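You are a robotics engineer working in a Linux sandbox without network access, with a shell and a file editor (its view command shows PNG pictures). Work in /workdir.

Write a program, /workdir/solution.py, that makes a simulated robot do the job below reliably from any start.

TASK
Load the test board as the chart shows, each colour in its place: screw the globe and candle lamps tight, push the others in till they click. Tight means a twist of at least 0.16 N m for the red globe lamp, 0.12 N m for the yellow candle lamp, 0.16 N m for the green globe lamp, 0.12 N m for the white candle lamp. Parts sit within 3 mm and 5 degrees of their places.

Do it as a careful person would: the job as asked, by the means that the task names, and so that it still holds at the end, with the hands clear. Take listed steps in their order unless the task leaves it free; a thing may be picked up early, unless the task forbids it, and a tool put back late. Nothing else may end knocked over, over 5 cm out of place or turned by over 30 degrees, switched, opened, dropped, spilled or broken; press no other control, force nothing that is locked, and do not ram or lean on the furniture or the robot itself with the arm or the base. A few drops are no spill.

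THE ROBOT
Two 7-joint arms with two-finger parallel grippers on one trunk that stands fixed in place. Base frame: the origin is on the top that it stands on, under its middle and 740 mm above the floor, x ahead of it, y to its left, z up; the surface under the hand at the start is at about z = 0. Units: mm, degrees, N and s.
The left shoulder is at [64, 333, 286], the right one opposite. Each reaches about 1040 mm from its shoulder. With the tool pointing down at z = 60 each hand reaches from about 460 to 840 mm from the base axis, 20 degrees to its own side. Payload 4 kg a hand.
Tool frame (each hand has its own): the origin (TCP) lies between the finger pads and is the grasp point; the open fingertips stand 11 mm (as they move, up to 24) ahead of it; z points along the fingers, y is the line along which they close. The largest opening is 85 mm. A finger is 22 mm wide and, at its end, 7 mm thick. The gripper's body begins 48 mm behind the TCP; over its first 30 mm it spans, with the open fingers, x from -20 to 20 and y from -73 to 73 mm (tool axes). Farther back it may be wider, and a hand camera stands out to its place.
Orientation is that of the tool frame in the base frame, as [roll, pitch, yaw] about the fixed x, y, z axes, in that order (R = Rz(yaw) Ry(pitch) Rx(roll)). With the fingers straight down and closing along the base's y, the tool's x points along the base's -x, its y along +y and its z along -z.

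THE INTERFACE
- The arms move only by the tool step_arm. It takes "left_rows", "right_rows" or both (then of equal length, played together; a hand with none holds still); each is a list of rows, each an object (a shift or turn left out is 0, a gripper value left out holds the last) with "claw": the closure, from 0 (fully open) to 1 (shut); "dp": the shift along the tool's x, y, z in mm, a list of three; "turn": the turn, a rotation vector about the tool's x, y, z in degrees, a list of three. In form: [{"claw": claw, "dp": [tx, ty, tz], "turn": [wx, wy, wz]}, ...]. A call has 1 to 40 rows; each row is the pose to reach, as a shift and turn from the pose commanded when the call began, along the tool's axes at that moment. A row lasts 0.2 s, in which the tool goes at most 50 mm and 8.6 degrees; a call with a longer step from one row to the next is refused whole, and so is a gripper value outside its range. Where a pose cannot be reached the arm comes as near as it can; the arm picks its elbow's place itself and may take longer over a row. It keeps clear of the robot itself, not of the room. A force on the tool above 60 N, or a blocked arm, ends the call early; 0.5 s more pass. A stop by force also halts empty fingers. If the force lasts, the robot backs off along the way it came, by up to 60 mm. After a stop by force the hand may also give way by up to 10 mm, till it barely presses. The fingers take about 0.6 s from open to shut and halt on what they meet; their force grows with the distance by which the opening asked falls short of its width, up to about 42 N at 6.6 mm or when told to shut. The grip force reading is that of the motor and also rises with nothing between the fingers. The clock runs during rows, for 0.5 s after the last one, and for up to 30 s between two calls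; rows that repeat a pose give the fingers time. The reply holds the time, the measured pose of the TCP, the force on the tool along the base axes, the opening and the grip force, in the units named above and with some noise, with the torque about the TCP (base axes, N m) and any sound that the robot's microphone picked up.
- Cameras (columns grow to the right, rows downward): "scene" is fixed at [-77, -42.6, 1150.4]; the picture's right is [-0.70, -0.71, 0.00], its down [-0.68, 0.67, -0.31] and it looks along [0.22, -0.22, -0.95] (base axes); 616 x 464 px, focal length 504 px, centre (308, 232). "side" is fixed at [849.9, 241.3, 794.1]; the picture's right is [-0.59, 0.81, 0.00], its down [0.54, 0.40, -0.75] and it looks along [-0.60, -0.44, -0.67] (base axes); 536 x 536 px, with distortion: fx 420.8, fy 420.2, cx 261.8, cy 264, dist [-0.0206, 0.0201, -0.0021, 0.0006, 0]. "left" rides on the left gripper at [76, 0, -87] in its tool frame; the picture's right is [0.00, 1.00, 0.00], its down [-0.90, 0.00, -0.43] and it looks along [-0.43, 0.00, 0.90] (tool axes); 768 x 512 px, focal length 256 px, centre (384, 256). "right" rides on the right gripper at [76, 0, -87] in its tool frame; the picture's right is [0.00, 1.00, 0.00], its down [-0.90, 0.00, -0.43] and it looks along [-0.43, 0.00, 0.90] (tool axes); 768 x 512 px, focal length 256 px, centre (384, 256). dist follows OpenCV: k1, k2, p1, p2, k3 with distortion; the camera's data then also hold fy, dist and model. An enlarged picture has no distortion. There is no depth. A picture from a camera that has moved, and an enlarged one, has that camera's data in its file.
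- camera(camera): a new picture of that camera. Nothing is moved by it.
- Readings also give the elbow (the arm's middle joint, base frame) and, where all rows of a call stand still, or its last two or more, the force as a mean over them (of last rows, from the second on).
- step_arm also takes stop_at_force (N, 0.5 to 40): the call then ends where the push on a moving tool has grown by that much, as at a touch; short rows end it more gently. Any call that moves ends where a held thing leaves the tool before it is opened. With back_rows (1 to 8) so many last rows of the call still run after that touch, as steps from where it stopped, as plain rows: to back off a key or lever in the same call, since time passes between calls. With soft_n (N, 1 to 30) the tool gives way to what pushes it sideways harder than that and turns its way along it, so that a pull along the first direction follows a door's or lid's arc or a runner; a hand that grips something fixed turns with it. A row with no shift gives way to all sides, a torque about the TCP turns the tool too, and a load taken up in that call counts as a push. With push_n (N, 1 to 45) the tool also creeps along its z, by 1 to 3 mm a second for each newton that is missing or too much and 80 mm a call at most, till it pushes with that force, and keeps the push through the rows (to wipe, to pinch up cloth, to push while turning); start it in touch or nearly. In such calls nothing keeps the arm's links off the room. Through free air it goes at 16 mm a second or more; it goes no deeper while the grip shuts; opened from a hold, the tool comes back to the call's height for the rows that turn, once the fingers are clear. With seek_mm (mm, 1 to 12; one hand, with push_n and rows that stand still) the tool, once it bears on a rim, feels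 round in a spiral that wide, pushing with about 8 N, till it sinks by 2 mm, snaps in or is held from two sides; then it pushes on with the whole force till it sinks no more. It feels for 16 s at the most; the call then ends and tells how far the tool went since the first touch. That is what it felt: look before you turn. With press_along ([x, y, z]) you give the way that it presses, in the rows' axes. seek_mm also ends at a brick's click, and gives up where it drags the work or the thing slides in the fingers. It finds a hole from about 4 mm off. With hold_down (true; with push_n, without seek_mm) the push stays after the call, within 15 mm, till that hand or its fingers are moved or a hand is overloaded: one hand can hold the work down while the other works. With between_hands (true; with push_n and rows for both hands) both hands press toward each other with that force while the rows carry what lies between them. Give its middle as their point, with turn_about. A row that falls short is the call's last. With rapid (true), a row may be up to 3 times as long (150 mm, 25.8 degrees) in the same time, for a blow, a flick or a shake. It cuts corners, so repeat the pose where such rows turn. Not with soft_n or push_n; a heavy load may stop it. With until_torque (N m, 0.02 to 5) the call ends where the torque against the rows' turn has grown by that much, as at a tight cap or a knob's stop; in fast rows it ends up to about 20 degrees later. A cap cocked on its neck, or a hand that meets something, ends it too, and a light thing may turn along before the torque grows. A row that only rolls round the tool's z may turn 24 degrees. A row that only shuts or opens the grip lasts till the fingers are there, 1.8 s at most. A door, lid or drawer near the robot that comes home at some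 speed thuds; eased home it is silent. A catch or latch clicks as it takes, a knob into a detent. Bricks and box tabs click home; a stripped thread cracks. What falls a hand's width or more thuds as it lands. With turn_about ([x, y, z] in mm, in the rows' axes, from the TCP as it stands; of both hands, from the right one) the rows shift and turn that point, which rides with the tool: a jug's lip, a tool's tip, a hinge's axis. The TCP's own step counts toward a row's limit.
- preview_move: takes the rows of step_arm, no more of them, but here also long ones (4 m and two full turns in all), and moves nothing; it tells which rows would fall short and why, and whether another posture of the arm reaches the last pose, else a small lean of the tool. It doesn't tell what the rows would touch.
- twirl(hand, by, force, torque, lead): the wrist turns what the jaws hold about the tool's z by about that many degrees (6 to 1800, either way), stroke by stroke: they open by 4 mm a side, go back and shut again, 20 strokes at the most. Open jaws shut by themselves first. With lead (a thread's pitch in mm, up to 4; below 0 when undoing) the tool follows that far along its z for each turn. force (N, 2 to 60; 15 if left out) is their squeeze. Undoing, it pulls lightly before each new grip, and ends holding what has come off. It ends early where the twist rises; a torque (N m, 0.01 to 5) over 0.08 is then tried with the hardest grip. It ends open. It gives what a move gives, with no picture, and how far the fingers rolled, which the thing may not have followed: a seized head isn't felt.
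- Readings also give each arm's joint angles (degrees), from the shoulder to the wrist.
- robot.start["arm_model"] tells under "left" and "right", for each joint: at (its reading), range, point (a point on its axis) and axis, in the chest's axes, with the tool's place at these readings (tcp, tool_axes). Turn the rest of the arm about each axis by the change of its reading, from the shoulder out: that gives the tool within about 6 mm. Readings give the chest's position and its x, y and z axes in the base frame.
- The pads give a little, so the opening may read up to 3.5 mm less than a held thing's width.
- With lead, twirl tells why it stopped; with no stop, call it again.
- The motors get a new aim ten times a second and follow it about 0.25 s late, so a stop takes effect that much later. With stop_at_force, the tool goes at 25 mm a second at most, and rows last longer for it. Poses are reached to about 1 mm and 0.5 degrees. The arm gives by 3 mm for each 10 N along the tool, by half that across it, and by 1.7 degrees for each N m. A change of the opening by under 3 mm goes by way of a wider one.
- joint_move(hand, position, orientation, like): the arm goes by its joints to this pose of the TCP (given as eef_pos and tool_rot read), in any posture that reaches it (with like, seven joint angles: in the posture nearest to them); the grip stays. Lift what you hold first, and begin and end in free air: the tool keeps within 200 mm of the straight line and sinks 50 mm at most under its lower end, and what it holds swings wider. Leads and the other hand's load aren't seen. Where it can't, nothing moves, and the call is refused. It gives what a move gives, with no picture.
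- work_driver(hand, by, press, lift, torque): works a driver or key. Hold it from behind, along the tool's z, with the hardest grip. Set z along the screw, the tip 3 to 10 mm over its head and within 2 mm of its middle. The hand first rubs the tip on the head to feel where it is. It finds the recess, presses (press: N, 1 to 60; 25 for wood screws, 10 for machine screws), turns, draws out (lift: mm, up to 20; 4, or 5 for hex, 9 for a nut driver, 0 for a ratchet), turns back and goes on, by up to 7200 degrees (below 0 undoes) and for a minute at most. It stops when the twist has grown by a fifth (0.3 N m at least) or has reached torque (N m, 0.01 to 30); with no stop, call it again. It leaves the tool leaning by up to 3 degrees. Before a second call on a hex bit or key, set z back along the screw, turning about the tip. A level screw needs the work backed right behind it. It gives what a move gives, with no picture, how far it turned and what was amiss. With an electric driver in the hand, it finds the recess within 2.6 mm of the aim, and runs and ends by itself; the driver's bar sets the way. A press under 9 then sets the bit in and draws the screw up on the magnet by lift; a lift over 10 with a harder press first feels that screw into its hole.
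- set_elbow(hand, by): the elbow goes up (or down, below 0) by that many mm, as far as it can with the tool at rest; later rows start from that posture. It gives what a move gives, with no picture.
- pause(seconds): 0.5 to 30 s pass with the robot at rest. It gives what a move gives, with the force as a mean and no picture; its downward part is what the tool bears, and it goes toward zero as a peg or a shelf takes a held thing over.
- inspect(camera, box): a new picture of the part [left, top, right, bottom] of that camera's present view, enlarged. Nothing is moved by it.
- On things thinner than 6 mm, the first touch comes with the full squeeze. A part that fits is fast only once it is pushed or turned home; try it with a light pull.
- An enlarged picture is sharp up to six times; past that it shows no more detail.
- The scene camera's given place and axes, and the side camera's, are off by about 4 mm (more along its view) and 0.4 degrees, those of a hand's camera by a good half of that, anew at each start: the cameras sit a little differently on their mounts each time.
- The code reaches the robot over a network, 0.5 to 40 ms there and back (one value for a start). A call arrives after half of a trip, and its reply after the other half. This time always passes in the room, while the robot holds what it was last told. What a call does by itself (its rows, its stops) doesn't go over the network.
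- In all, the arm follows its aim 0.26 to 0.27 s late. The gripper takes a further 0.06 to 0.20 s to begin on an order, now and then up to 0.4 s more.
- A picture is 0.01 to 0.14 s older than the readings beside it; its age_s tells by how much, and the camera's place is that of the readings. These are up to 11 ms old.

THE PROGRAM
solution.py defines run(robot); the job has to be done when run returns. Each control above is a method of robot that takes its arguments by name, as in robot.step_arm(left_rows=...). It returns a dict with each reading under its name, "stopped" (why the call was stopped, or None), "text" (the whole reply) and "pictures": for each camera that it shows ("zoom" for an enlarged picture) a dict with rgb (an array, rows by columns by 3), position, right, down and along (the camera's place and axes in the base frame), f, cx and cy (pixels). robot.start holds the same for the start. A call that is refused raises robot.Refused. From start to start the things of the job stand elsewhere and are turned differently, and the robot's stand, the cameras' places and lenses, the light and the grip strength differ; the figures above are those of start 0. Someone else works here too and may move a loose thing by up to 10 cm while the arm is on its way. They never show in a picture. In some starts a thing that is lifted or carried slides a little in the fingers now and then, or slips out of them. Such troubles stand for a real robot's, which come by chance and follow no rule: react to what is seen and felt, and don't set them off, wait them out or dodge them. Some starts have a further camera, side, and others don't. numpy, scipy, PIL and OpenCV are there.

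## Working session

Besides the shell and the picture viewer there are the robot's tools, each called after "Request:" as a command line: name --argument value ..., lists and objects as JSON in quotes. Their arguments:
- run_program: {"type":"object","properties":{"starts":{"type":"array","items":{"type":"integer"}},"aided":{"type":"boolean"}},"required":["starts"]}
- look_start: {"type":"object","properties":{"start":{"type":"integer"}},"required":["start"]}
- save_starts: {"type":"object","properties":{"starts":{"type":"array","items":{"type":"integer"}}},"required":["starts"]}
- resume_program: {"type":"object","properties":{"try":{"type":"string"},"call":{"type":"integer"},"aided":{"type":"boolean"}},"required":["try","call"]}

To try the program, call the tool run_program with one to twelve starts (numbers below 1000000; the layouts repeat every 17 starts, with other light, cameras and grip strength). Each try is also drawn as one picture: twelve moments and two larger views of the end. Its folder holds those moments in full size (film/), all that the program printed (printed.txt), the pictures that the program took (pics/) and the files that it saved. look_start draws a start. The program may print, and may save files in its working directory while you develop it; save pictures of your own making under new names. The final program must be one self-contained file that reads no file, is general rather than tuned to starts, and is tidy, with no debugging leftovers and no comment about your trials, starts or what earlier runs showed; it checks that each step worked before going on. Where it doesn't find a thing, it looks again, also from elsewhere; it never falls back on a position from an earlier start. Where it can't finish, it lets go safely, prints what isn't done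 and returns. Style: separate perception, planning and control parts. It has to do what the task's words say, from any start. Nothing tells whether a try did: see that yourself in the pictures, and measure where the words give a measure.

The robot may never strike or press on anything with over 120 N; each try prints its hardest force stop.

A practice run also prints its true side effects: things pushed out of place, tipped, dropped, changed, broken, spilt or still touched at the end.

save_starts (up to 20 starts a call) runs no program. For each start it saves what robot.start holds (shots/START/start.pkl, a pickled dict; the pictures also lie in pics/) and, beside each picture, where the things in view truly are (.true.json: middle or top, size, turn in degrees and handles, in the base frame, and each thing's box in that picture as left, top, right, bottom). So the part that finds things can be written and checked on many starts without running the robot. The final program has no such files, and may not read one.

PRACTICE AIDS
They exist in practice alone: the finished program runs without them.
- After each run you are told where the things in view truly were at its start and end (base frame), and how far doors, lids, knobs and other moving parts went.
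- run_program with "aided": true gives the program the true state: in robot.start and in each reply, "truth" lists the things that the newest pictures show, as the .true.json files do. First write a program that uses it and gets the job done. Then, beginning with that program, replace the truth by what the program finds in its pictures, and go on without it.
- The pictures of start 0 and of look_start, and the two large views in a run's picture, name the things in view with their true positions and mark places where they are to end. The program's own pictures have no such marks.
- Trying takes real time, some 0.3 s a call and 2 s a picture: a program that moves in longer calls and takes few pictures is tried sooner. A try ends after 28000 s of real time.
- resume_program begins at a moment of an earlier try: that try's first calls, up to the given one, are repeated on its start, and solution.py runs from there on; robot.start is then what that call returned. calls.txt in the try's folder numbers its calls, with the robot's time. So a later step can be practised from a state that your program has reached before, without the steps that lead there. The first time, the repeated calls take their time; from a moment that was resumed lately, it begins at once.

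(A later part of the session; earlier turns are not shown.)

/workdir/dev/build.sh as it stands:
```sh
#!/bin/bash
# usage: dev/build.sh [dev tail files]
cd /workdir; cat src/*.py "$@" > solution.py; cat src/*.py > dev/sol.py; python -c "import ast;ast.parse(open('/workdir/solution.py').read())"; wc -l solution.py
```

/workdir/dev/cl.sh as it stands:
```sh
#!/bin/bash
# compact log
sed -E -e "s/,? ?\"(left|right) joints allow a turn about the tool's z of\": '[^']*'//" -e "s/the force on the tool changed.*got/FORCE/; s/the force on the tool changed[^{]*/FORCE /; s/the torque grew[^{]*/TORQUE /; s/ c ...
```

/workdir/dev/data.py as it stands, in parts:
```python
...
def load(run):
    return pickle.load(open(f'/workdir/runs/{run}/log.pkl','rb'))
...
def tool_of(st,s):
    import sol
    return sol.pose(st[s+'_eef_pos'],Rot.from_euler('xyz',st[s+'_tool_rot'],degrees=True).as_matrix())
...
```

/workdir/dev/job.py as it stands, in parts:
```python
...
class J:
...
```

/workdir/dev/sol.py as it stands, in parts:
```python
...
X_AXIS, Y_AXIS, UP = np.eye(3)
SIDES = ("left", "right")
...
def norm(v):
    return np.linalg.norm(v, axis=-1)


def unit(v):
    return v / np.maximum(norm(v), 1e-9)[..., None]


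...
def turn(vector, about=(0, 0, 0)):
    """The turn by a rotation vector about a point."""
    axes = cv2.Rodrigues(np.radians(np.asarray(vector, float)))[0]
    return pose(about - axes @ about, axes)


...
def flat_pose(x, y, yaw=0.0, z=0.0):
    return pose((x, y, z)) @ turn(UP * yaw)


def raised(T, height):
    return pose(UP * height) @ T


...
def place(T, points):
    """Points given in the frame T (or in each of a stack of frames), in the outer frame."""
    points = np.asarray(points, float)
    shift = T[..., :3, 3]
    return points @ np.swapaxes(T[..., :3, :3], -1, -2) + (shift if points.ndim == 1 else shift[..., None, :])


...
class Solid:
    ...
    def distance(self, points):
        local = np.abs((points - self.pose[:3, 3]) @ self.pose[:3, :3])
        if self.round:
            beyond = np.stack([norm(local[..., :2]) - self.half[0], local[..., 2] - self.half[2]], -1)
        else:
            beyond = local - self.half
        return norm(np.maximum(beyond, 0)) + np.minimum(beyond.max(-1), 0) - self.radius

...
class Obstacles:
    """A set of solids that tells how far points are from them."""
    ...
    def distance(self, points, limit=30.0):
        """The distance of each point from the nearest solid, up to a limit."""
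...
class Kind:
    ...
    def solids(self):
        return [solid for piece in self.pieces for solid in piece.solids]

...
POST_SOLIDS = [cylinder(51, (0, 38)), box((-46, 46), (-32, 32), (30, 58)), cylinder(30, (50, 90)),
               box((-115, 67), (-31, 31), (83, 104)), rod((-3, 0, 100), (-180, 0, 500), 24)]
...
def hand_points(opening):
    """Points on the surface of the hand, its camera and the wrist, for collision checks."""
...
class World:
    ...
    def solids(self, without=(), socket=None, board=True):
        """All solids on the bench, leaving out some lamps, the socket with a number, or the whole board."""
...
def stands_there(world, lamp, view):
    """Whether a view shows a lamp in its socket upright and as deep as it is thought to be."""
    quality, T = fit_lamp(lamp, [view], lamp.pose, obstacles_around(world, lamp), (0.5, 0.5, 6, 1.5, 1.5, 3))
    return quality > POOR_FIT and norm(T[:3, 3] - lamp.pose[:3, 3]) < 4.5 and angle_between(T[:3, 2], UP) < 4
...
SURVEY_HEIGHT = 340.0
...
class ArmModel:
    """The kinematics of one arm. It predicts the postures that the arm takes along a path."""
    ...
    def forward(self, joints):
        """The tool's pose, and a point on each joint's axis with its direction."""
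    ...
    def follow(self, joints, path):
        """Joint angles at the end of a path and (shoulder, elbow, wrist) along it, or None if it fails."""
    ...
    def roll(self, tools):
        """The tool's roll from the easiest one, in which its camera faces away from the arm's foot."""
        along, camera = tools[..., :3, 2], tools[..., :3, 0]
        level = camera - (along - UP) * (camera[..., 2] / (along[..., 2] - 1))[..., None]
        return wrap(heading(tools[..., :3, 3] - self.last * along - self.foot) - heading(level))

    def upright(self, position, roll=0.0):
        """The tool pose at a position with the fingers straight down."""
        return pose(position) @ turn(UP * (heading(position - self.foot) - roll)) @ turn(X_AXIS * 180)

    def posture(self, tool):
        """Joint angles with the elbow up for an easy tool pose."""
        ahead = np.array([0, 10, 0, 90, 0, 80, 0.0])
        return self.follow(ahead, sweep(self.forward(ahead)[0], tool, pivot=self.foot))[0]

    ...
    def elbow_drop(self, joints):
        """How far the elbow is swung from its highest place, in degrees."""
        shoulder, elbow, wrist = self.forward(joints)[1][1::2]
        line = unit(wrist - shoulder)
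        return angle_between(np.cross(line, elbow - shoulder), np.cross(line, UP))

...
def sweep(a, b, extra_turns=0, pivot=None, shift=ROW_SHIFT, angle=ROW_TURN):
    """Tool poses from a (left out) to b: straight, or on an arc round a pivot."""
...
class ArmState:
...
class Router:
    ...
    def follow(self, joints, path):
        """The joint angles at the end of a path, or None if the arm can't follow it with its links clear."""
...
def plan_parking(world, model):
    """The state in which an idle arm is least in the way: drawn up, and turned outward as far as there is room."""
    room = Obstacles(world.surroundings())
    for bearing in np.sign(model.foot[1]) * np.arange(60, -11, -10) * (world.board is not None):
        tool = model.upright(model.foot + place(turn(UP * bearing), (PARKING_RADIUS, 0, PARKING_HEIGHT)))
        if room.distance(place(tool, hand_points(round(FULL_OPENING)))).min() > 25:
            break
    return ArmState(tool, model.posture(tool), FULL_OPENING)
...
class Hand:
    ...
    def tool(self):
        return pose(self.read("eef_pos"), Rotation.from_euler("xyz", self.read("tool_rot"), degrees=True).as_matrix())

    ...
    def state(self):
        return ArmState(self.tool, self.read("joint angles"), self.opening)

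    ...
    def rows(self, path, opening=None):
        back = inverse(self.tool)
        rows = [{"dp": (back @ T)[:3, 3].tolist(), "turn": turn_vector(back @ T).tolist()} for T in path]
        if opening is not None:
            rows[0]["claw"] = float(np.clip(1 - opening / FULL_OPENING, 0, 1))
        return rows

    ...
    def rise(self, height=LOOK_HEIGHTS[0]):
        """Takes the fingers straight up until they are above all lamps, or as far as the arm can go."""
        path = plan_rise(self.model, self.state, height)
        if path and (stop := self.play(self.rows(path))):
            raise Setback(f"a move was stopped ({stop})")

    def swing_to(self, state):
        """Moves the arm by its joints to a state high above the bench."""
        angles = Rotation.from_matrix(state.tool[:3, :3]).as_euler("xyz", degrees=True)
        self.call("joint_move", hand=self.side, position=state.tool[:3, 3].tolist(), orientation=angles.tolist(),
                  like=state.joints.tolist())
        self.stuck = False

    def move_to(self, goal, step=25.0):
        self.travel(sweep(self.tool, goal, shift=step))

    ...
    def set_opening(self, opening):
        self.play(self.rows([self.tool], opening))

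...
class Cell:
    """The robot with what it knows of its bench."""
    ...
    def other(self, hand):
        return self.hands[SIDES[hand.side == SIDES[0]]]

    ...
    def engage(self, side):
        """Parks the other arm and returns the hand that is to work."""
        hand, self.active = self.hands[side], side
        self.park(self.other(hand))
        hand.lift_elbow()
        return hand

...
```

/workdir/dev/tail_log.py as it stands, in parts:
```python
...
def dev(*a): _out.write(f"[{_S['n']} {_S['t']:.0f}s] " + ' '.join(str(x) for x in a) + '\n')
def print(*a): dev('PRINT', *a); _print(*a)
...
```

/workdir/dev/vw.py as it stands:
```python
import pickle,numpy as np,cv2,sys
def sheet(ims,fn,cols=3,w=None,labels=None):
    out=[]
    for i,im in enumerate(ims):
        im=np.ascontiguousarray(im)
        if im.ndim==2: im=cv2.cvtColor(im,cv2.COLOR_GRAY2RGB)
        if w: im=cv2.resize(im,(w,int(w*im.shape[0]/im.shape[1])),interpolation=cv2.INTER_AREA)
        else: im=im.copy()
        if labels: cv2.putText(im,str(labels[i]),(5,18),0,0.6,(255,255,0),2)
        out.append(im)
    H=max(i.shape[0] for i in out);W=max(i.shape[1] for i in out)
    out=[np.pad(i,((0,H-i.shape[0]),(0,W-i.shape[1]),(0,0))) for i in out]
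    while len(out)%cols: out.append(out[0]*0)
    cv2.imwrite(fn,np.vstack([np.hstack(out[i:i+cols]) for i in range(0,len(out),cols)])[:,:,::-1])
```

```bash
cd /workdir; cat > dev/brief.sh <<'EOF'
#!/bin/bash
# the eventful lines of a log
/workdir/dev/cl.sh /workdir/runs/$1/dev.txt | grep -E "PRINT|plan_transfer|enter|find_plug|find |seek|out of reach|snap|stands_there.*False|swing|REFUSED|Error|presence|END" | grep -v set_elbow | sed -E "s/tip \[[^]]*\] //; s/ERR\(0\)//; s/ open [0-9.]+//; s/'press_along': array\([^)]*\),? ?//; s/hand out of reach, approached as far as the arm can/OOR/" | cut -c1-${2:-200}
EOF
chmod +x dev/brief.sh; dev/brief.sh 011_start16 260 | tail -n +11; dev/brief.sh 011_start1 300 | grep -E "OOR|END"
```

```text
[45 106s] plan_transfer right socket lean 0 w 48.5 at [ 0. -0. 70.7] cost 0.3
[63 134s] enter 0.1
[135 245s] plan_transfer right socket lean 0 w 34.5 at [ 0. 0. 60.3] cost 0.3
[152 267s] enter -0.3
[221 378s] plan_transfer left socket lean 0 w 48.5 at [ 0. -0. 70.7] cost 0.3
[237 401s] enter 0.7
[306 512s] plan_transfer right socket lean 24 w 34.5 at [-3.6 -1. 59.5] cost 2.2
[324 549s] enter 0.4
[397 662s] find blue 0.44 tilt 72.5 yaw -88.9  [0.8 0.8 0.7] tilt 69 dyaw -48.9
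[397 662s] find_plug blue 0.7 tilt 72.4 yaw -56.4  [1. 0.7 0.7] tilt 69 dyaw -16.4
[399 669s] find blue 0.54 tilt 72.6 yaw -56.1  [1.1 0.7 0.9] tilt 69 dyaw -16.1
[399 669s] find_plug blue 3.1 tilt 72.6 yaw -56.0  [1.1 0.7 0.9] tilt 69 dyaw -16.0
[401 680s] find blue 0.54 tilt 72.3 yaw -57.3  [1.1 0.5 0.8] tilt 69 dyaw -17.3
[401 680s] find_plug blue 2.6 tilt 72.3 yaw -57.3  [1.1 0.5 0.8] tilt 69 dyaw -17.3
[401 680s] plan_transfer right [ 202.5 -448.9 5.2] lean 76 w 48.3 at [-4.3 16.1 47.7] cost 3.2
[426 729s] find blue 0.45 tilt 60.7 yaw -67.5  [ 0. 0.1 -0.5] tilt 60 dyaw -29.5
[426 729s] find_plug blue 14.5 tilt 60.8 yaw -36.5  [-0. 0.2 -0.4] tilt 60 dyaw 1.5
[426 729s] plan_transfer right socket lean 12 w 48.3 at [ 1.4 5.3 54.8] cost 2.0
[442 770s] r 11 {'stop_at_force': (4.0)} p [245.3, 31.4, 82.5] w 48.6 F [-1.7, 0.4, -3.8] Tz -0.04 row 11: FORCE {'heard': 'snap'}
[442 770s] enter -4.2
[446 774s] stands_there blue False tilt 0.0 yaw 90.0  [-0. -0. -0.4] tilt 0 dyaw 2.0
[446 774s] PRINT Setback: the blue spot lamp does not look home in its socket.
[454 786s] find blue 0.79 tilt 0.0 yaw -65.5  [ 0.2 0.1 -0.3] tilt 0 dyaw 26.5
[459 797s] find_plug orange 17.2 tilt 0.0 yaw -77.7  [-0.2 -0.5 0.1] tilt 0 dyaw -1.7
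[459 797s] plan_transfer left socket lean 12 w 48.3 at [ 0.4 1.4 50.5] cost 0.4
[473 818s] l 11 {'stop_at_force': (4.0)} p [250.7, -90.2, 79.6] w 48.7 F [0.4, -1.1, -1.3] Tz -0.03 row 10: FORCE {'heard': 'snap'}
[473 818s] enter 0.5
[482 827s] find_plug pink 7.6 tilt 0.0 yaw 166.7  [ 0.4 -0.3 0.7] tilt 0 dyaw 0.7
[482 827s] plan_transfer left socket lean 0 w 16.4 at [-0. 0. 51.6] cost 0.2
[497 851s] l 10 {'stop_at_force': (4.0)} p [248.6, 90.3, 81.0] w 16.3 F [0.4, -1.6, -3.1] Tz -0.04 row 10: FORCE {'heard': 'snap'}
[497 851s] enter 0.6
[504 858s] plan_transfer left socket lean 0 w 12.4 at [ 0. 0. 88.7] cost 0.1
[517 876s] enter 7.5
[524 883s] enter 7.3
[525 885s] l 4 {'push_n': (14.0), 'seek_mm': np.int64(3)} p [249.3, -149.9, 117.5] w 12.1 F [-0.8, -0.6, 0.6] Tz 0.03 row 4: it sank and bears again, or is held from two sides {'the left tool went since': '[-0.4, -0.1, -6.3]', 'heard': 'snap'}
[535 904s] find_plug purple 8.5 tilt 0.0 yaw 111.7  [-0.4 0.2 0. ] tilt 0 dyaw 1.7
[535 904s] plan_transfer right socket lean 24 w 16.4 at [-3.7 -2.2 50.7] cost 1.2
[537 912s] r 16 {} p [158.1, 363.2, 162.9] w 38.4 F [-0.2, -0.2, -0.2] Tz -0.01 {'right hand out of reach,': "row 13 (row 13: the arm would meet the robot's body; short by 12.0 mm and 4.0 degrees)"}
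[537 912s] PRINT Setback: the arm fell short of a pose.
[539 921s] swing_to right [ 185. -546.8 460.4]
[544 930s] find_plug purple 10.3 tilt 0.0 yaw 109.6  [ 0.2 -0.2 1.2] tilt 0 dyaw -0.4
[544 930s] plan_transfer right socket lean 24 w 16.4 at [-3. -3. 50.7] cost 1.3
[546 936s] r 15 {} p [151.9, 366.3, 157.9] w 38.5 F [-0.2, 0.9, 0.4] Tz 0.01 {'right hand out of reach,': "row 14 (row 14: the arm would meet the robot's body; short by 27.0 mm and 1.0 degrees)"}
[546 936s] PRINT Setback: the arm fell short of a pose.
[549 945s] swing_to right [ 185. -546.8 459.8]
[554 953s] find_plug purple 11.5 tilt 0.0 yaw 109.8  [-0.3 0.4 0.6] tilt 0 dyaw -0.2
[554 953s] plan_transfer right socket lean 24 w 16.4 at [-3. -3. 50.7] cost 1.5
[556 959s] r 15 {} p [151.7, 366.8, 160.1] w 38.7 F [0.3, 0.3, 0.8] Tz -0.02 {'right hand out of reach,': "row 12 (row 12: the arm would meet the robot's body; short by 4.0 mm and 1.0 degrees)"}
[556 959s] PRINT Setback: the arm fell short of a pose.
[558 969s] swing_to right [ 185.3 -546.6 459.9]
[562 976s] plan_transfer right socket lean 36 w 12.4 at [ 6.3 -0. 86.6] cost 1.5
[578 996s] enter 11.6
[585 1002s] enter 11.6
[586 1019s] r 4 {'push_n': (14.0), 'seek_mm': np.int64(3)} p [250.6, 142.7, 120.8] w 12.0 F [-1.2, 2.3, 7.6] Tz -0.01 {'the right tool went sinc': '[1.1, 0.9, -1.9]'}
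[592 1023s] enter 18.4
[599 1029s] enter 17.9
[606 1036s] enter 7.1
[607 1054s] r 4 {'push_n': (14.0), 'seek_mm': np.int64(4)} p [245.8, 142.4, 118.7] w 12.0 F [3.8, -0.3, 6.5] Tz 0.03 {'the right tool went sinc': '[-2.6, -0.4, -2.4]'}
[612 1059s] enter 13.1
[613 1062s] r 4 {'push_n': (14.0), 'seek_mm': np.int64(3)} p [249.6, 143.4, 118.2] w 12.0 F [0.2, 0.3, 0.7] Tz -0.03 row 4: it sank and bears again, or is held from two side {'the right tool went sinc': '[0.1, 1.9, -5.5]'}
[617 1066s] enter 12.4
[618 1069s] r 4 {'push_n': (14.0), 'seek_mm': np.int64(3)} p [249.1, 145.9, 117.3] w 12.0 F [-0.2, 0.7, 1.7] Tz 0.05 row 4: it sank and bears again, or is held from two side {'the right tool went sinc': '[0.7, 2.4, -5.5]'}
[625 1076s] enter 14.1
[626 1093s] r 4 {'push_n': (14.0), 'seek_mm': np.int64(3)} p [250.1, 142.7, 122.9] w 12.0 F [-2.0, -0.2, 8.1] Tz -0.02 {'the right tool went sinc': '[-0.9, 1.2, -1.7]'}
[632 1099s] enter 11.9
[633 1116s] r 4 {'push_n': (14.0), 'seek_mm': np.int64(3)} p [246.8, 142.3, 119.0] w 12.0 F [1.1, -0.9, 6.2] Tz 0.09 {'the right tool went sinc': '[0.2, 1.5, -2.3]'}
[634 1117s] PRINT Setback: the black tube lamp did not click in.
[648 1137s] presence black -0.12 tilt 0.0 yaw -59.0  [-2.8 4.6 -0.4] tilt 0 dyaw 0.0
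[648 1137s] plan_transfer right socket lean 12 w 12.4 at [ 2.2 0. 88.4] cost 1.3
[663 1164s] enter 6.4
[670 1171s] r 11 {'stop_at_force': (4.0)} p [248.9, 152.6, 116.3] w 11.9 F [0.7, -0.8, -0.1] Tz 0.02 row 11: FORCE {'heard': 'snap'}
[670 1171s] enter 0.6
[679 1181s] find_plug purple 11.6 tilt 0.0 yaw 108.2  [-0.3 0.2 0.4] tilt 0 dyaw -1.8
[679 1181s] plan_transfer right socket lean 36 w 16.4 at [-4.4 -4.4 54.6] cost 2.2
[680 1186s] r 21 {} p [146.3, 215.6, 160.2] w 39.0 F [-0.3, -0.8, -0.4] Tz -0.01 {'right hand out of reach,': 'row 10 (row 10: the arm would meet the other arm; short by 6.0 mm and 6.0 degrees)'}
[680 1186s] PRINT Setback: the arm fell short of a pose.
[681 1187s] r 9 {} p [146.1, 216.1, 162.8] w 39.0 F [0.0, 0.4, -0.3] Tz 0.02 {'right hand out of reach,': 'row 1 (row 1: the arm would meet the other arm; short by 18.0 mm and 0.0 degrees)'}
[682 1193s] swing_to right [ 185. -546.7 460. ]
[687 1202s] find_plug purple 12.3 tilt 0.0 yaw 109.3  [-0.4 -0. 0.9] tilt 0 dyaw -0.7
[687 1202s] plan_transfer right socket lean 24 w 16.4 at [-3.7 -2.2 50.7] cost 1.8
[689 1208s] r 16 {} p [159.2, 362.7, 162.9] w 31.2 F [0.1, 0.3, -0.5] Tz -0.01 {'right hand out of reach,': "row 13 (row 13: the arm would meet the robot's body; short by 13.0 mm and 5.0 degrees)"}
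[689 1208s] PRINT Setback: the arm fell short of a pose.
[691 1218s] swing_to right [ 184.7 -546.8 460.2]
[696 1228s] find_plug purple 11.3 tilt 0.0 yaw 109.7  [-0.4 0.2 0.7] tilt 0 dyaw -0.3
[696 1228s] plan_transfer right socket lean 24 w 16.4 at [-3. -3. 55.7] cost 1.6
[698 1234s] r 15 {} p [151.8, 365.9, 97.4] w 38.6 F [0.5, -0.1, -0.6] Tz -0.02 {'right hand out of reach,': "row 15 (row 15: the arm would meet the robot's body; short by 4.0 mm and 1.0 degrees)"}
[715 1258s] r 11 {'stop_at_force': (4.0)} p [246.5, -27.8, 83.8] w 16.5 F [1.0, -1.1, -0.2] Tz 0.05 row 10: FORCE {'heard': 'snap'}
[715 1258s] enter 1.1
[722 1271s] PRINT All lamps are in their sockets.
[722 1271s] END
[526 996s] END
```

```bash
cd /workdir/dev; head -3 ../runs/011_start1/calls.txt; ls ../runs/011_start1; cat > k2.py <<'EOF'
from job import *
np.set_printoptions(precision=0)
j=J(sys.argv[1]); last={}
for l in j.log:
    s=l['cam']
    if s=='scene' or not int(sys.argv[2])<=l['n']<=int(sys.argv[3]): continue
    q=np.array(l['state'][s+'_joint angles']); T=tool_of(l['state'],s)
    if s in last and abs(q-last[s]).max()<12: continue
    last[s]=q
    try: c=j.M[s].posture(T)
    except Exception: c=None
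    print(l['n'],s[0],l['tag'][:12],T[:3,3],'roll %.0f'%j.M[s].roll(T),q,'drop %.0f'%j.M[s].elbow_drop(q),'canon',c)
print(j.M['right'].limits.T)
EOF
python k2.py 011_start1 0 130; for r in 1 4 11; do dev=../dev; ./brief.sh 011_start$r | grep -E "enter|plan_tr|seek" | sed -E 's/plan_transfer //; s/ at \[[^]]*\]//; s/\[[0-9]+ [0-9]+s\] //; s/socket //' | cut -c1-60 | tr '\n' ';' | sed 's/;\(left\|right\)/\n\1/g'; echo; done
```

```text
1 1.2 s step_arm
2 1.2 s camera
3 1.3 s camera
calls.txt
dev.txt
film
film.png
job.pkl
pics
printed.txt
solution.py
2 l survey [369. -72. 351.] roll 128 [ 53.  27.   1.  63.  -0.  90. 128.] drop 0 canon [ 32.  32. -41.  62.  21.  93. 113.]
3 r survey [ 404. -424.  340.] roll 165 [  51.   21.   92.   95.  -21.   86. -137.] drop 33 canon [   4.    6.   22.   94.   -2.   80. -162.]
8 r survey [ 304. -418.  341.] roll 120 [ 91.  17. 133. 108. -13.  83. -95.] drop 25 canon [  -8.   -8.   10.  107.    1.   80. -121.]
10 r survey [ 348. -225.  338.] roll 30 [130.   4. 117. 102.  -3.  80. -22.] drop 8 canon [ 12.   0.  -8. 101.   0.  80. -30.]
12 r survey [ 456. -330.  339.] roll -0 [132. -18. 119.  89.  16.  83. -14.] drop 20 canon [-0. 12.  0. 87. -0. 81.  0.]
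15 r survey [ 226. -130.  341.] roll 60 [172.  13. 138. 108.  -8.  82. -42.] drop 18 canon [ 26.  -7. -21. 106.  -2.  80. -56.]
17 r survey [ 472. -178.  338.] roll 30 [160. -25. 121.  81.  22.  86. -48.] drop 27 canon [ 17.  18.  -5.  79.   2.  83. -31.]
20 l survey [313. 376. 340.] roll -29 [ 20.  -9.  26. 108.   4.  81. -35.] drop 6 canon [ -5.  -7.   5. 107.   1.  80. -30.]
22 l survey [262. 163. 339.] roll -0 [ 47.  -7.   6. 107.   1.  80.  -1.] drop 1 canon [ 19.  -6. -18. 106.  -2.  80.   3.]
24 l board_views [256. -12. 164.] roll -30 [ 60.  22.   0. 109.  -0.  49. -30.] drop 1 canon [ 45.  23. -20. 108.  10.  50. -40.]
26 l board_views [260. -13. 158.] roll 60 [ 42.  24. -23. 108.  12.  49.  48.] drop 11 canon [ 36.  26. -33. 108.  18.  50.  42.]
29 l board_views [302. -89. 160.] roll -120 [  75.   33.   24.   92.  -15.   58. -107.] drop 13 canon [  59.   32.   -1.   91.    1.   57. -120.]
32 r board_views [ 283. -204.  154.] roll 120 [ 94.  47. 107. 134. -47.  71. -51.] drop 62 canon [  25.    7.   -4.  132.    1.   41. -120.]
34 r board_views [ 286. -199.  244.] roll 30 [120.  20. 113. 123. -20.  67.   2.] drop 29 canon [ 16.  -2. -13. 121.  -0.  61. -29.]
36 r board_views [ 305. -241.  159.] roll -121 [132. -22. 100. 133.  30.  47.  87.] drop 26 canon [  0.   8. -21. 131.   4.  42. 116.]
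42 r pick:red [ 416. -314.  123.] roll 96 [ 151.  -26.  142.  120.   24.   42. -117.] drop 16 canon [ 13.  22.  13. 119.  -7.  40. -88.]
50 r set_down [ 148. -599.  109.] roll 22 [ 67. -22. 133. 134.  30.  34. -50.] drop 17 canon [-47.  18.  31. 133. -18.  32.  -2.]
59 r examine:red [ 112. -632.  160.] roll 29 [ 54. -17. 129. 125.  18.  45. -46.] drop 14 canon [-48.  14.  39. 125. -13.  45. -14.]
62 r pick:red [ 150. -601.  122.] roll -53 [ 54. -31. 110. 132.  43.  46.   8.] drop 32 canon [-52.  16.  24. 131. -10.  35.  65.]
64 r pick:red [ 151. -602.   72.] roll -53 [ 63. -36. 122. 136.  56.  37.  -3.] drop 31 canon [-59.  23.  16. 135. -16.  23.  70.]
80 r examine:red [ 213. -593.  161.] roll -60 [ 60. -31. 100. 126.  39.  55.  17.] drop 36 canon [-43.  12.  20. 125.  -5.  44.  66.]
84 r pick:red [ 150. -600.  123.] roll -9 [ 80. -16. 152. 132.  13.  34.  -2.] drop 8 canon [-48.  16.  29. 132. -14.  35.  24.]
86 r pick:red [ 151. -603.   70.] roll -9 [ 85. -26. 156. 135.  25.  23. -13.] drop 10 canon [-56.  24.  21. 135. -22.  24.  32.]
93 r start_thread [327. -25. 151.] roll -101 [ 87.  32.  56. 110. -32.  55. 134.] drop 28 canon [ 23.  28. -35. 108.  21.  50.  81.]
104 r reach_round: [324. -24. 169.] roll -90 [ 62.  23.  17. 107.  -8.  52.  98.] drop 7 canon [ 25.  27. -34. 105.  18.  54.  72.]
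112 r find_again:r [343.   7. 340.] roll -120 [ 53.  18.   5.  79.  -1.  83. 122.] drop 1 canon [ 24.  22. -40.  78.  14.  85. 107.]
114 r find_again:r [502.  39. 340.] roll -90 [45. 39. 14. 45. -9. 97. 95.] drop 9 canon [ 29.  41. -28.  44.  18.  98.  81.]
116 r find_again:r [ 623. -227.  340.] roll -29 [ 23.  39.  33.  47. -20.  97.  40.] drop 23 canon [ 7. 38. -8. 46.  5. 95. 27.]
118 r examine:gree [225. 124. 164.] roll -30 [78. 32. 13. 92. -8. 58. 37.] drop 7 canon [ 51.  35. -30.  91.  19.  59.  14.]
121 r pick:green [ 85. 167. 121.] roll -99 [82. 37. -8. 91.  6. 52. 94.] drop 6 canon None
130 r start_thread [ 323. -195.  150.] roll -108 [ 35.  12.   9. 127.  -2.  41. 111.] drop 2 canon [  5.  14. -26. 126.  10.  42.  97.]
[[-175. -126. -175.    2. -175. -117. -175.]
 [ 175.  126.  175.  145.  175.  117.  175.]]
right [ 150. -600.1 0. ] lean 0 w 48.5 cost 0.2
right lean 0 w 48.5 cost 0.4
right lean 0 w 48.5 cost 0.5;enter 0.7
right lean 0 w 48.5 cost 0.3;enter 0.9
left lean 0 w 34.5 cost 0.3;enter 0.2
left lean 36 w 34.5 cost 2.6
left lean 36 w 34.5 cost 2.6
left lean 36 w 34.5 cost 2.7;None;None
right lean 36 w 34.5 cost 3.1;enter 1.0
right lean 54 w 16.4 cost 5.1;enter 1.0
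right lean 12 w 48.3 cost 0.3;enter 8.3;enter -0.1
right lean 0 w 12.4 cost 0.2;enter 0.2
left lean 12 w 48.3 cost 0.4;enter 6.4;enter 0.3
left lean 0 w 16.4 cost 0.0;enter 0.5
left lean 12 w 12.4 cost 0.5;enter -1.1;None;None;None;None;
right [ 478.9 -660.7 22.9] lean 110 w 34.5 cost 5.5
right lean 36 w 34.5 cost 4.0;enter 0.9
right lean 0 w 48.5 cost 0.2;enter 1.4
right lean 0 w 48.5 cost 0.2;enter 1.1
left lean 0 w 34.5 cost 0.3;enter -0.3
left lean 12 w 48.3 cost 0.6;enter 0.4
left lean 0 w 16.4 cost 0.2;enter 0.7
left lean 0 w 12.4 cost 0.2;enter 0.7
right lean 12 w 48.3 cost 0.4
right [487.9 352.1 5.2] lean 45 w 48.3 cost 4.0
left lean 36 w 48.3 cost 2.9;enter 0.2
right lean 0 w 16.4 cost 0.1;enter 0.6
right lean 12 w 27 cost 0.9;enter 0.3;
left lean 0 w 48.5 cost 0.2;enter -0.1
left lean 0 w 48.5 cost 0.3;enter 0.1
left lean 0 w 34.5 cost 0.4;enter -0.4
left lean 0 w 34.5 cost 0.3;enter 0.2
left [128.7 611.3 11.1] lean 90 w 32.4 cost 3.7
left lean 45 w 32.4 cost 4.5;enter 13.9;enter 14.7;l 4 {'push_n': (14.0), 'seek_mm': np.int64(3)} p [230.2, -50
left lean 12 w 48.3 cost 0.4;enter 7.4;enter 7.6;l 4 {'push_n': (14.0), 'seek_mm': np.int64(3)} p [249.9, 130
left lean 12 w 48.3 cost 0.6;enter 5.7;enter 6.5;l 4 {'push_n': (14.0), 'seek_mm': np.int64(3)} p [248.8, 8.2
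left lean 0 w 16.4 cost 0.1;enter 0.8
left lean 24 w 12.4 cost 0.8;enter 0.3
right lean 0 w 16.4 cost 0.0;enter 1.1;
```

```bash
cd /workdir; cat > dev/tail_probe.py <<'EOF'


import pickle
def run(robot):
    cell = Cell(robot); rng = np.random.default_rng(1); out = []
    for h in cell.hands.values(): h.rise(SURVEY_HEIGHT)
    cell.world.board = flat_pose(287, 0); cell.world.chart = flat_pose(585, 0)
    for side in ('right', 'left'):
        hand = cell.engage(side); other = cell.other(hand); sg = 1 if side == 'right' else -1
        other.swing_to(plan_parking(cell.world, other.model))
        for name, start, centre in (('other', (270, sg * 130, 230), other.model.foot), ('own', (400, -sg * 333, 230), hand.model.foot), ('post', (300, -sg * 100, 230), np.zeros(3))):
            T0 = hand.model.upright(np.array(start, float)); hand.rise(330)
            hand.swing_to(ArmState(raised(T0, 110), hand.model.posture(raised(T0, 110)), 85)); hand.move_to(T0); hand.set_opening(50)
            n = 0
            while n < (130 if name != 'post' else 60):
                b = rng.uniform(-100, 100) if name != 'other' else sg * rng.uniform(-130, 40)
                p = centre + place(turn(UP * b), (rng.uniform(20, 130), 0, rng.uniform(40, 300) if rng.random() < .4 else rng.uniform(40, 170)))
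                G = hand.model.upright(p, rng.uniform(-130, 130))
                away = unit(np.cross(UP, (p - centre) * (1, 1, 0))); lean = rng.uniform(0, 55) * (rng.random() < .8)
                G = turn(place(turn(UP * rng.uniform(-70, 70)), away) * lean, p) @ G
                path = sweep(hand.tool, G, shift=9, angle=4)
                if len(path) > 40: path = sweep(hand.tool, G, shift=norm(p - hand.tool[:3, 3]) / 38, angle=5)
                if len(path) > 40: continue
                J = []; q = hand.state.joints
                for T in path:
                    r = hand.model.follow(q, [T])
                    if r is None: break
                    q = r[0]; J.append(q)
                if len(J) < 0.6 * len(path): continue
                path = path[:len(J)]
                try: rep = robot.preview_move(**{side + '_rows': hand.rows(path)})
                except robot.Refused as e: rep = {'text': 'REFUSED ' + str(e)}
                out.append(dict(side=side, name=name, path=path, J=J, other=other.state.joints, text=rep['text'])); n += 1
    pickle.dump(dict(out=out, start={k: v for k, v in robot.start.items() if k != 'pictures'}), open('probe.pkl', 'wb'))
    print(len(out)); print([o['text'][:400] for o in out[:2]])
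EOF
dev/build.sh dev/tail_probe.py
```

```text
2361 solution.py
```

Request:
run_program --starts '[16]' --aided true

```text
start 16: the program ran to its end; ended at 95 s after 669 calls; force stops 0; side effects: none; picture: runs/012_start16/film.png
truly, at the start (base frame, mm): blue spot lamp middle [288.0, -355.0, 17.0], turned -40.0 degrees; orange spot lamp middle [386.0, 175.0, 24.0], turned 104.0 degrees; pink capsule lamp middle [152.0, -76.0, 29.0], turned 166.0 degrees; purple capsule lamp middle [145.0, 370.0, 29.0], turned 110.0 degrees; red globe lamp middle [320.0, -213.0, 44.0], turned -55.0 degrees; yellow candle lamp middle [115.0, 126.0, 47.0], turned 157.0 degrees; green globe lamp middle [450.0, 287.0, 44.0], turned 79.0 degrees; white candle lamp middle [228.0, -396.0, 47.0], turned 15.0 degrees; black tube lamp middle [141.0, 271.0, 51.0], turned -59.0 degrees; teal tube lamp middle [234.0, -279.0, 51.0], turned 53.0 degrees; loading chart middle [585.0, -82.0, 133.0], turned -82.0 degrees; lamp carrier middle [310.0, 315.0, 13.0], turned -90.0 degrees; lamp carrier middle [362.0, -328.0, 13.0], turned -94.0 degrees; parts crate middle [620.0, -460.0, 45.0], turned -92.0 degrees
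truly, at the end (base frame, mm): blue spot lamp middle [288.0, -355.0, 17.0], turned -40.0 degrees; orange spot lamp middle [386.0, 175.0, 24.0], turned 104.0 degrees; pink capsule lamp middle [152.0, -76.0, 29.0], turned 166.0 degrees; purple capsule lamp middle [145.0, 370.0, 29.0], turned 110.0 degrees; red globe lamp middle [320.0, -213.0, 44.0], turned -55.0 degrees; yellow candle lamp middle [115.0, 126.0, 47.0], turned 157.0 degrees; green globe lamp middle [450.0, 287.0, 44.0], turned 79.0 degrees; white candle lamp middle [228.0, -396.0, 47.0], turned 15.0 degrees; black tube lamp middle [141.0, 271.0, 51.0], turned -59.0 degrees; teal tube lamp middle [234.0, -279.0, 51.0], turned 53.0 degrees; lamp carrier middle [310.0, 315.0, 13.0], turned -90.0 degrees; loading chart middle [585.0, -82.0, 133.0], turned -82.0 degrees
640
['every row is in reach', 'right hand would fall short: row 26, 27, 28, 29, 30, 31, 32, 33 (row 26: the arm would meet the other arm; short by 5.0 mm and 1.0 degrees; no clear posture reaches the last pose from here)']
```

```bash
cd /workdir/dev; cat > k3.py <<'EOF'
from data import *
from sol import *
import collections
np.set_printoptions(precision=0,suppress=True,linewidth=200)
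D=pickle.load(open('../runs/012_start16/probe.pkl','rb')); M={s:ArmModel(D['start'],s) for s in SIDES}
P=hand_points(50); G=collections.defaultdict(list)
def dists(o,i):
    s=o['side']; t=SIDES[s=='left']; T=o['path'][i]; pts=place(T,P)
    sets={'ocol':[M[t].column],'oarm':M[t].solids(o['other']),'col':[M[s].column],'own':[M[s].own_space],'post':POST_SOLIDS}
    b=M[s].forward(o['J'][i])[1][1::2]; links=np.vstack([np.linspace(b[0],b[1],12),np.linspace(b[1],b[2],12)])
    r={}
    for k,v in sets.items():
        d=Obstacles(v).distance(pts,200); r[k]=(d.min(),P[d.argmin()],pts[d.argmin()][2])
    r['link']=(Obstacles(sets['ocol']+sets['oarm']).distance(links,200).min(),None,0)
    r['fore']=(Obstacles(sets['col']+POST_SOLIDS).distance(links[12:],200).min(),None,0)
    return r
for o in D['out']:
    m=re.search(r'\(row (\d+): ([^;]*);',o['text']); why=m.group(2) if m else 'ok'
    i=int(m.group(1))-1 if m else len(o['path'])-1
    G[o['name'],why].append((dists(o,i),o,i))
if __name__=='__main__':
  for (name,why),L in sorted(G.items()):
    print(name,why,len(L))
    for k in {'other':('ocol','oarm','link'),'own':('col','own','fore'),'post':('post','ocol')}[name]:
        print('    ',k,np.percentile([d[k][0] for d,_,_ in L],(0,10,25,50,75,90,100)))
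EOF
python k3.py
```

```text
other joint 6, 7 at its end (1 is at the shoulder) 1
     ocol [32. 32. 32. 32. 32. 32. 32.]
     oarm [101. 101. 101. 101. 101. 101. 101.]
     link [200. 200. 200. 200. 200. 200. 200.]
other ok 72
     ocol [-3.  6. 13. 23. 34. 41. 73.]
     oarm [-22.   3.  19.  35.  63.  86. 130.]
     link [ 52.  84. 117. 167. 199. 200. 200.]
other the arm would meet the other arm 129
     ocol [-8. -1.  2.  7. 12. 19. 40.]
     oarm [-34. -12.  -4.   3.   8.  12.  38.]
     link [ 44.  71.  84. 105. 131. 168. 200.]
other the arm would meet the robot's body 58
     ocol [-9. -3. -1.  0.  3.  5. 42.]
     oarm [ 6.  9. 18. 25. 37. 66. 99.]
     link [ 61.  70.  85. 165. 200. 200. 200.]
own ok 181
     col [ 0. 14. 20. 34. 43. 58. 85.]
     own [-92. -34. -22.  -6.  11.  31.  66.]
     fore [101. 200. 200. 200. 200. 200. 200.]
own the arm would meet the robot's body 79
     col [-10.  -3.   2.   5.   8.  11.  25.]
     own [-98. -67. -58. -39.  -6.  15.  46.]
     fore [200. 200. 200. 200. 200. 200. 200.]
post ok 82
     post [-10.   2.  13.  29.  44.  80. 111.]
     ocol [ 49.  77. 116. 200. 200. 200. 200.]
post the arm would meet the other arm 6
     post [ 9. 12. 21. 39. 53. 62. 68.]
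     ocol [ 8. 13. 19. 26. 30. 42. 54.]
post the arm would meet the robot's body 32
     post [-13. -10. -10.  -6.   1.   4.  10.]
     ocol [ 23. 152. 173. 199. 200. 200. 200.]
```

```bash
cd /workdir/dev; cat > k4.py <<'EOF'
from k3 import *
def part(p): return 'finger' if p[2]>-50 else 'knuck' if abs(p[1])>45 and p[2]>-110 else 'cam' if p[0]>50 and p[2]>-130 else 'wcam' if p[0]>46 else 'wrist' if p[2]<-139 else 'body'
for key,ks in ((('other',"the arm would meet the robot's body"),['ocol']),(('own',"the arm would meet the robot's body"),['col']),(('other','the arm would meet the other arm'),['ocol','oarm']),(('post',"the arm would meet the robot's body"),['post'])):
    S=collections.defaultdict(list)
    for d,o,i in G[key]:
        d=dists(o,max(i-1,0)) if 0 else d
        k=min(ks,key=lambda k:d[k][0]); S[k,part(d[k][1]),'z<150' if d[k][2]<150 else 'z<226' if d[k][2]<226 else 'hi'].append(d[k][0])
    print(key)
    for k,v in sorted(S.items()): print('   ',k,len(v),np.percentile(v,(0,50,85,100)))
EOF
python k4.py
```

```text
('other', "the arm would meet the robot's body")
    ('ocol', 'body', 'z<226') 4 [-7. -5. -1.  1.]
    ('ocol', 'cam', 'z<226') 3 [-9. -6. 28. 42.]
    ('ocol', 'finger', 'z<150') 18 [-1.  3.  4. 13.]
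    ('ocol', 'finger', 'z<226') 13 [-2.  1.  5.  6.]
    ('ocol', 'knuck', 'z<150') 2 [-4. -1.  0.  1.]
    ('ocol', 'knuck', 'z<226') 18 [-3. -0.  1.  4.]
('own', "the arm would meet the robot's body")
    ('col', 'body', 'hi') 5 [ 4. 18. 22. 25.]
    ('col', 'cam', 'hi') 1 [-10. -10. -10. -10.]
    ('col', 'finger', 'hi') 22 [-4.  3. 15. 23.]
    ('col', 'finger', 'z<150') 29 [ 0.  7.  9. 11.]
    ('col', 'finger', 'z<226') 16 [-5.  4.  7.  9.]
    ('col', 'knuck', 'hi') 6 [-7. -5. -1.  5.]
('other', 'the arm would meet the other arm')
    ('oarm', 'body', 'hi') 10 [-24.  -1.   2.   3.]
    ('oarm', 'cam', 'hi') 39 [-22.   0.   8.  12.]
    ('oarm', 'finger', 'hi') 4 [ 4.  9. 11. 11.]
    ('oarm', 'knuck', 'hi') 10 [2. 5. 8. 9.]
    ('oarm', 'wcam', 'hi') 30 [-34.  -4.   3.  10.]
    ('ocol', 'body', 'z<226') 5 [-8. -4. -2.  0.]
    ('ocol', 'cam', 'hi') 5 [-4. -1.  4.  7.]
    ('ocol', 'cam', 'z<226') 9 [-4.  3. 10. 14.]
    ('ocol', 'finger', 'hi') 3 [-1.  8.  9. 10.]
    ('ocol', 'knuck', 'hi') 9 [2. 6. 6. 7.]
    ('ocol', 'knuck', 'z<226') 5 [0. 2. 2. 3.]
('post', "the arm would meet the robot's body")
    ('post', 'cam', 'hi') 2 [3. 4. 5. 5.]
    ('post', 'cam', 'z<226') 4 [-13.  -2.   3.   4.]
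    ('post', 'finger', 'z<150') 22 [-10. -10.  -3.   3.]
    ('post', 'finger', 'z<226') 4 [-1.  5.  9. 10.]
```

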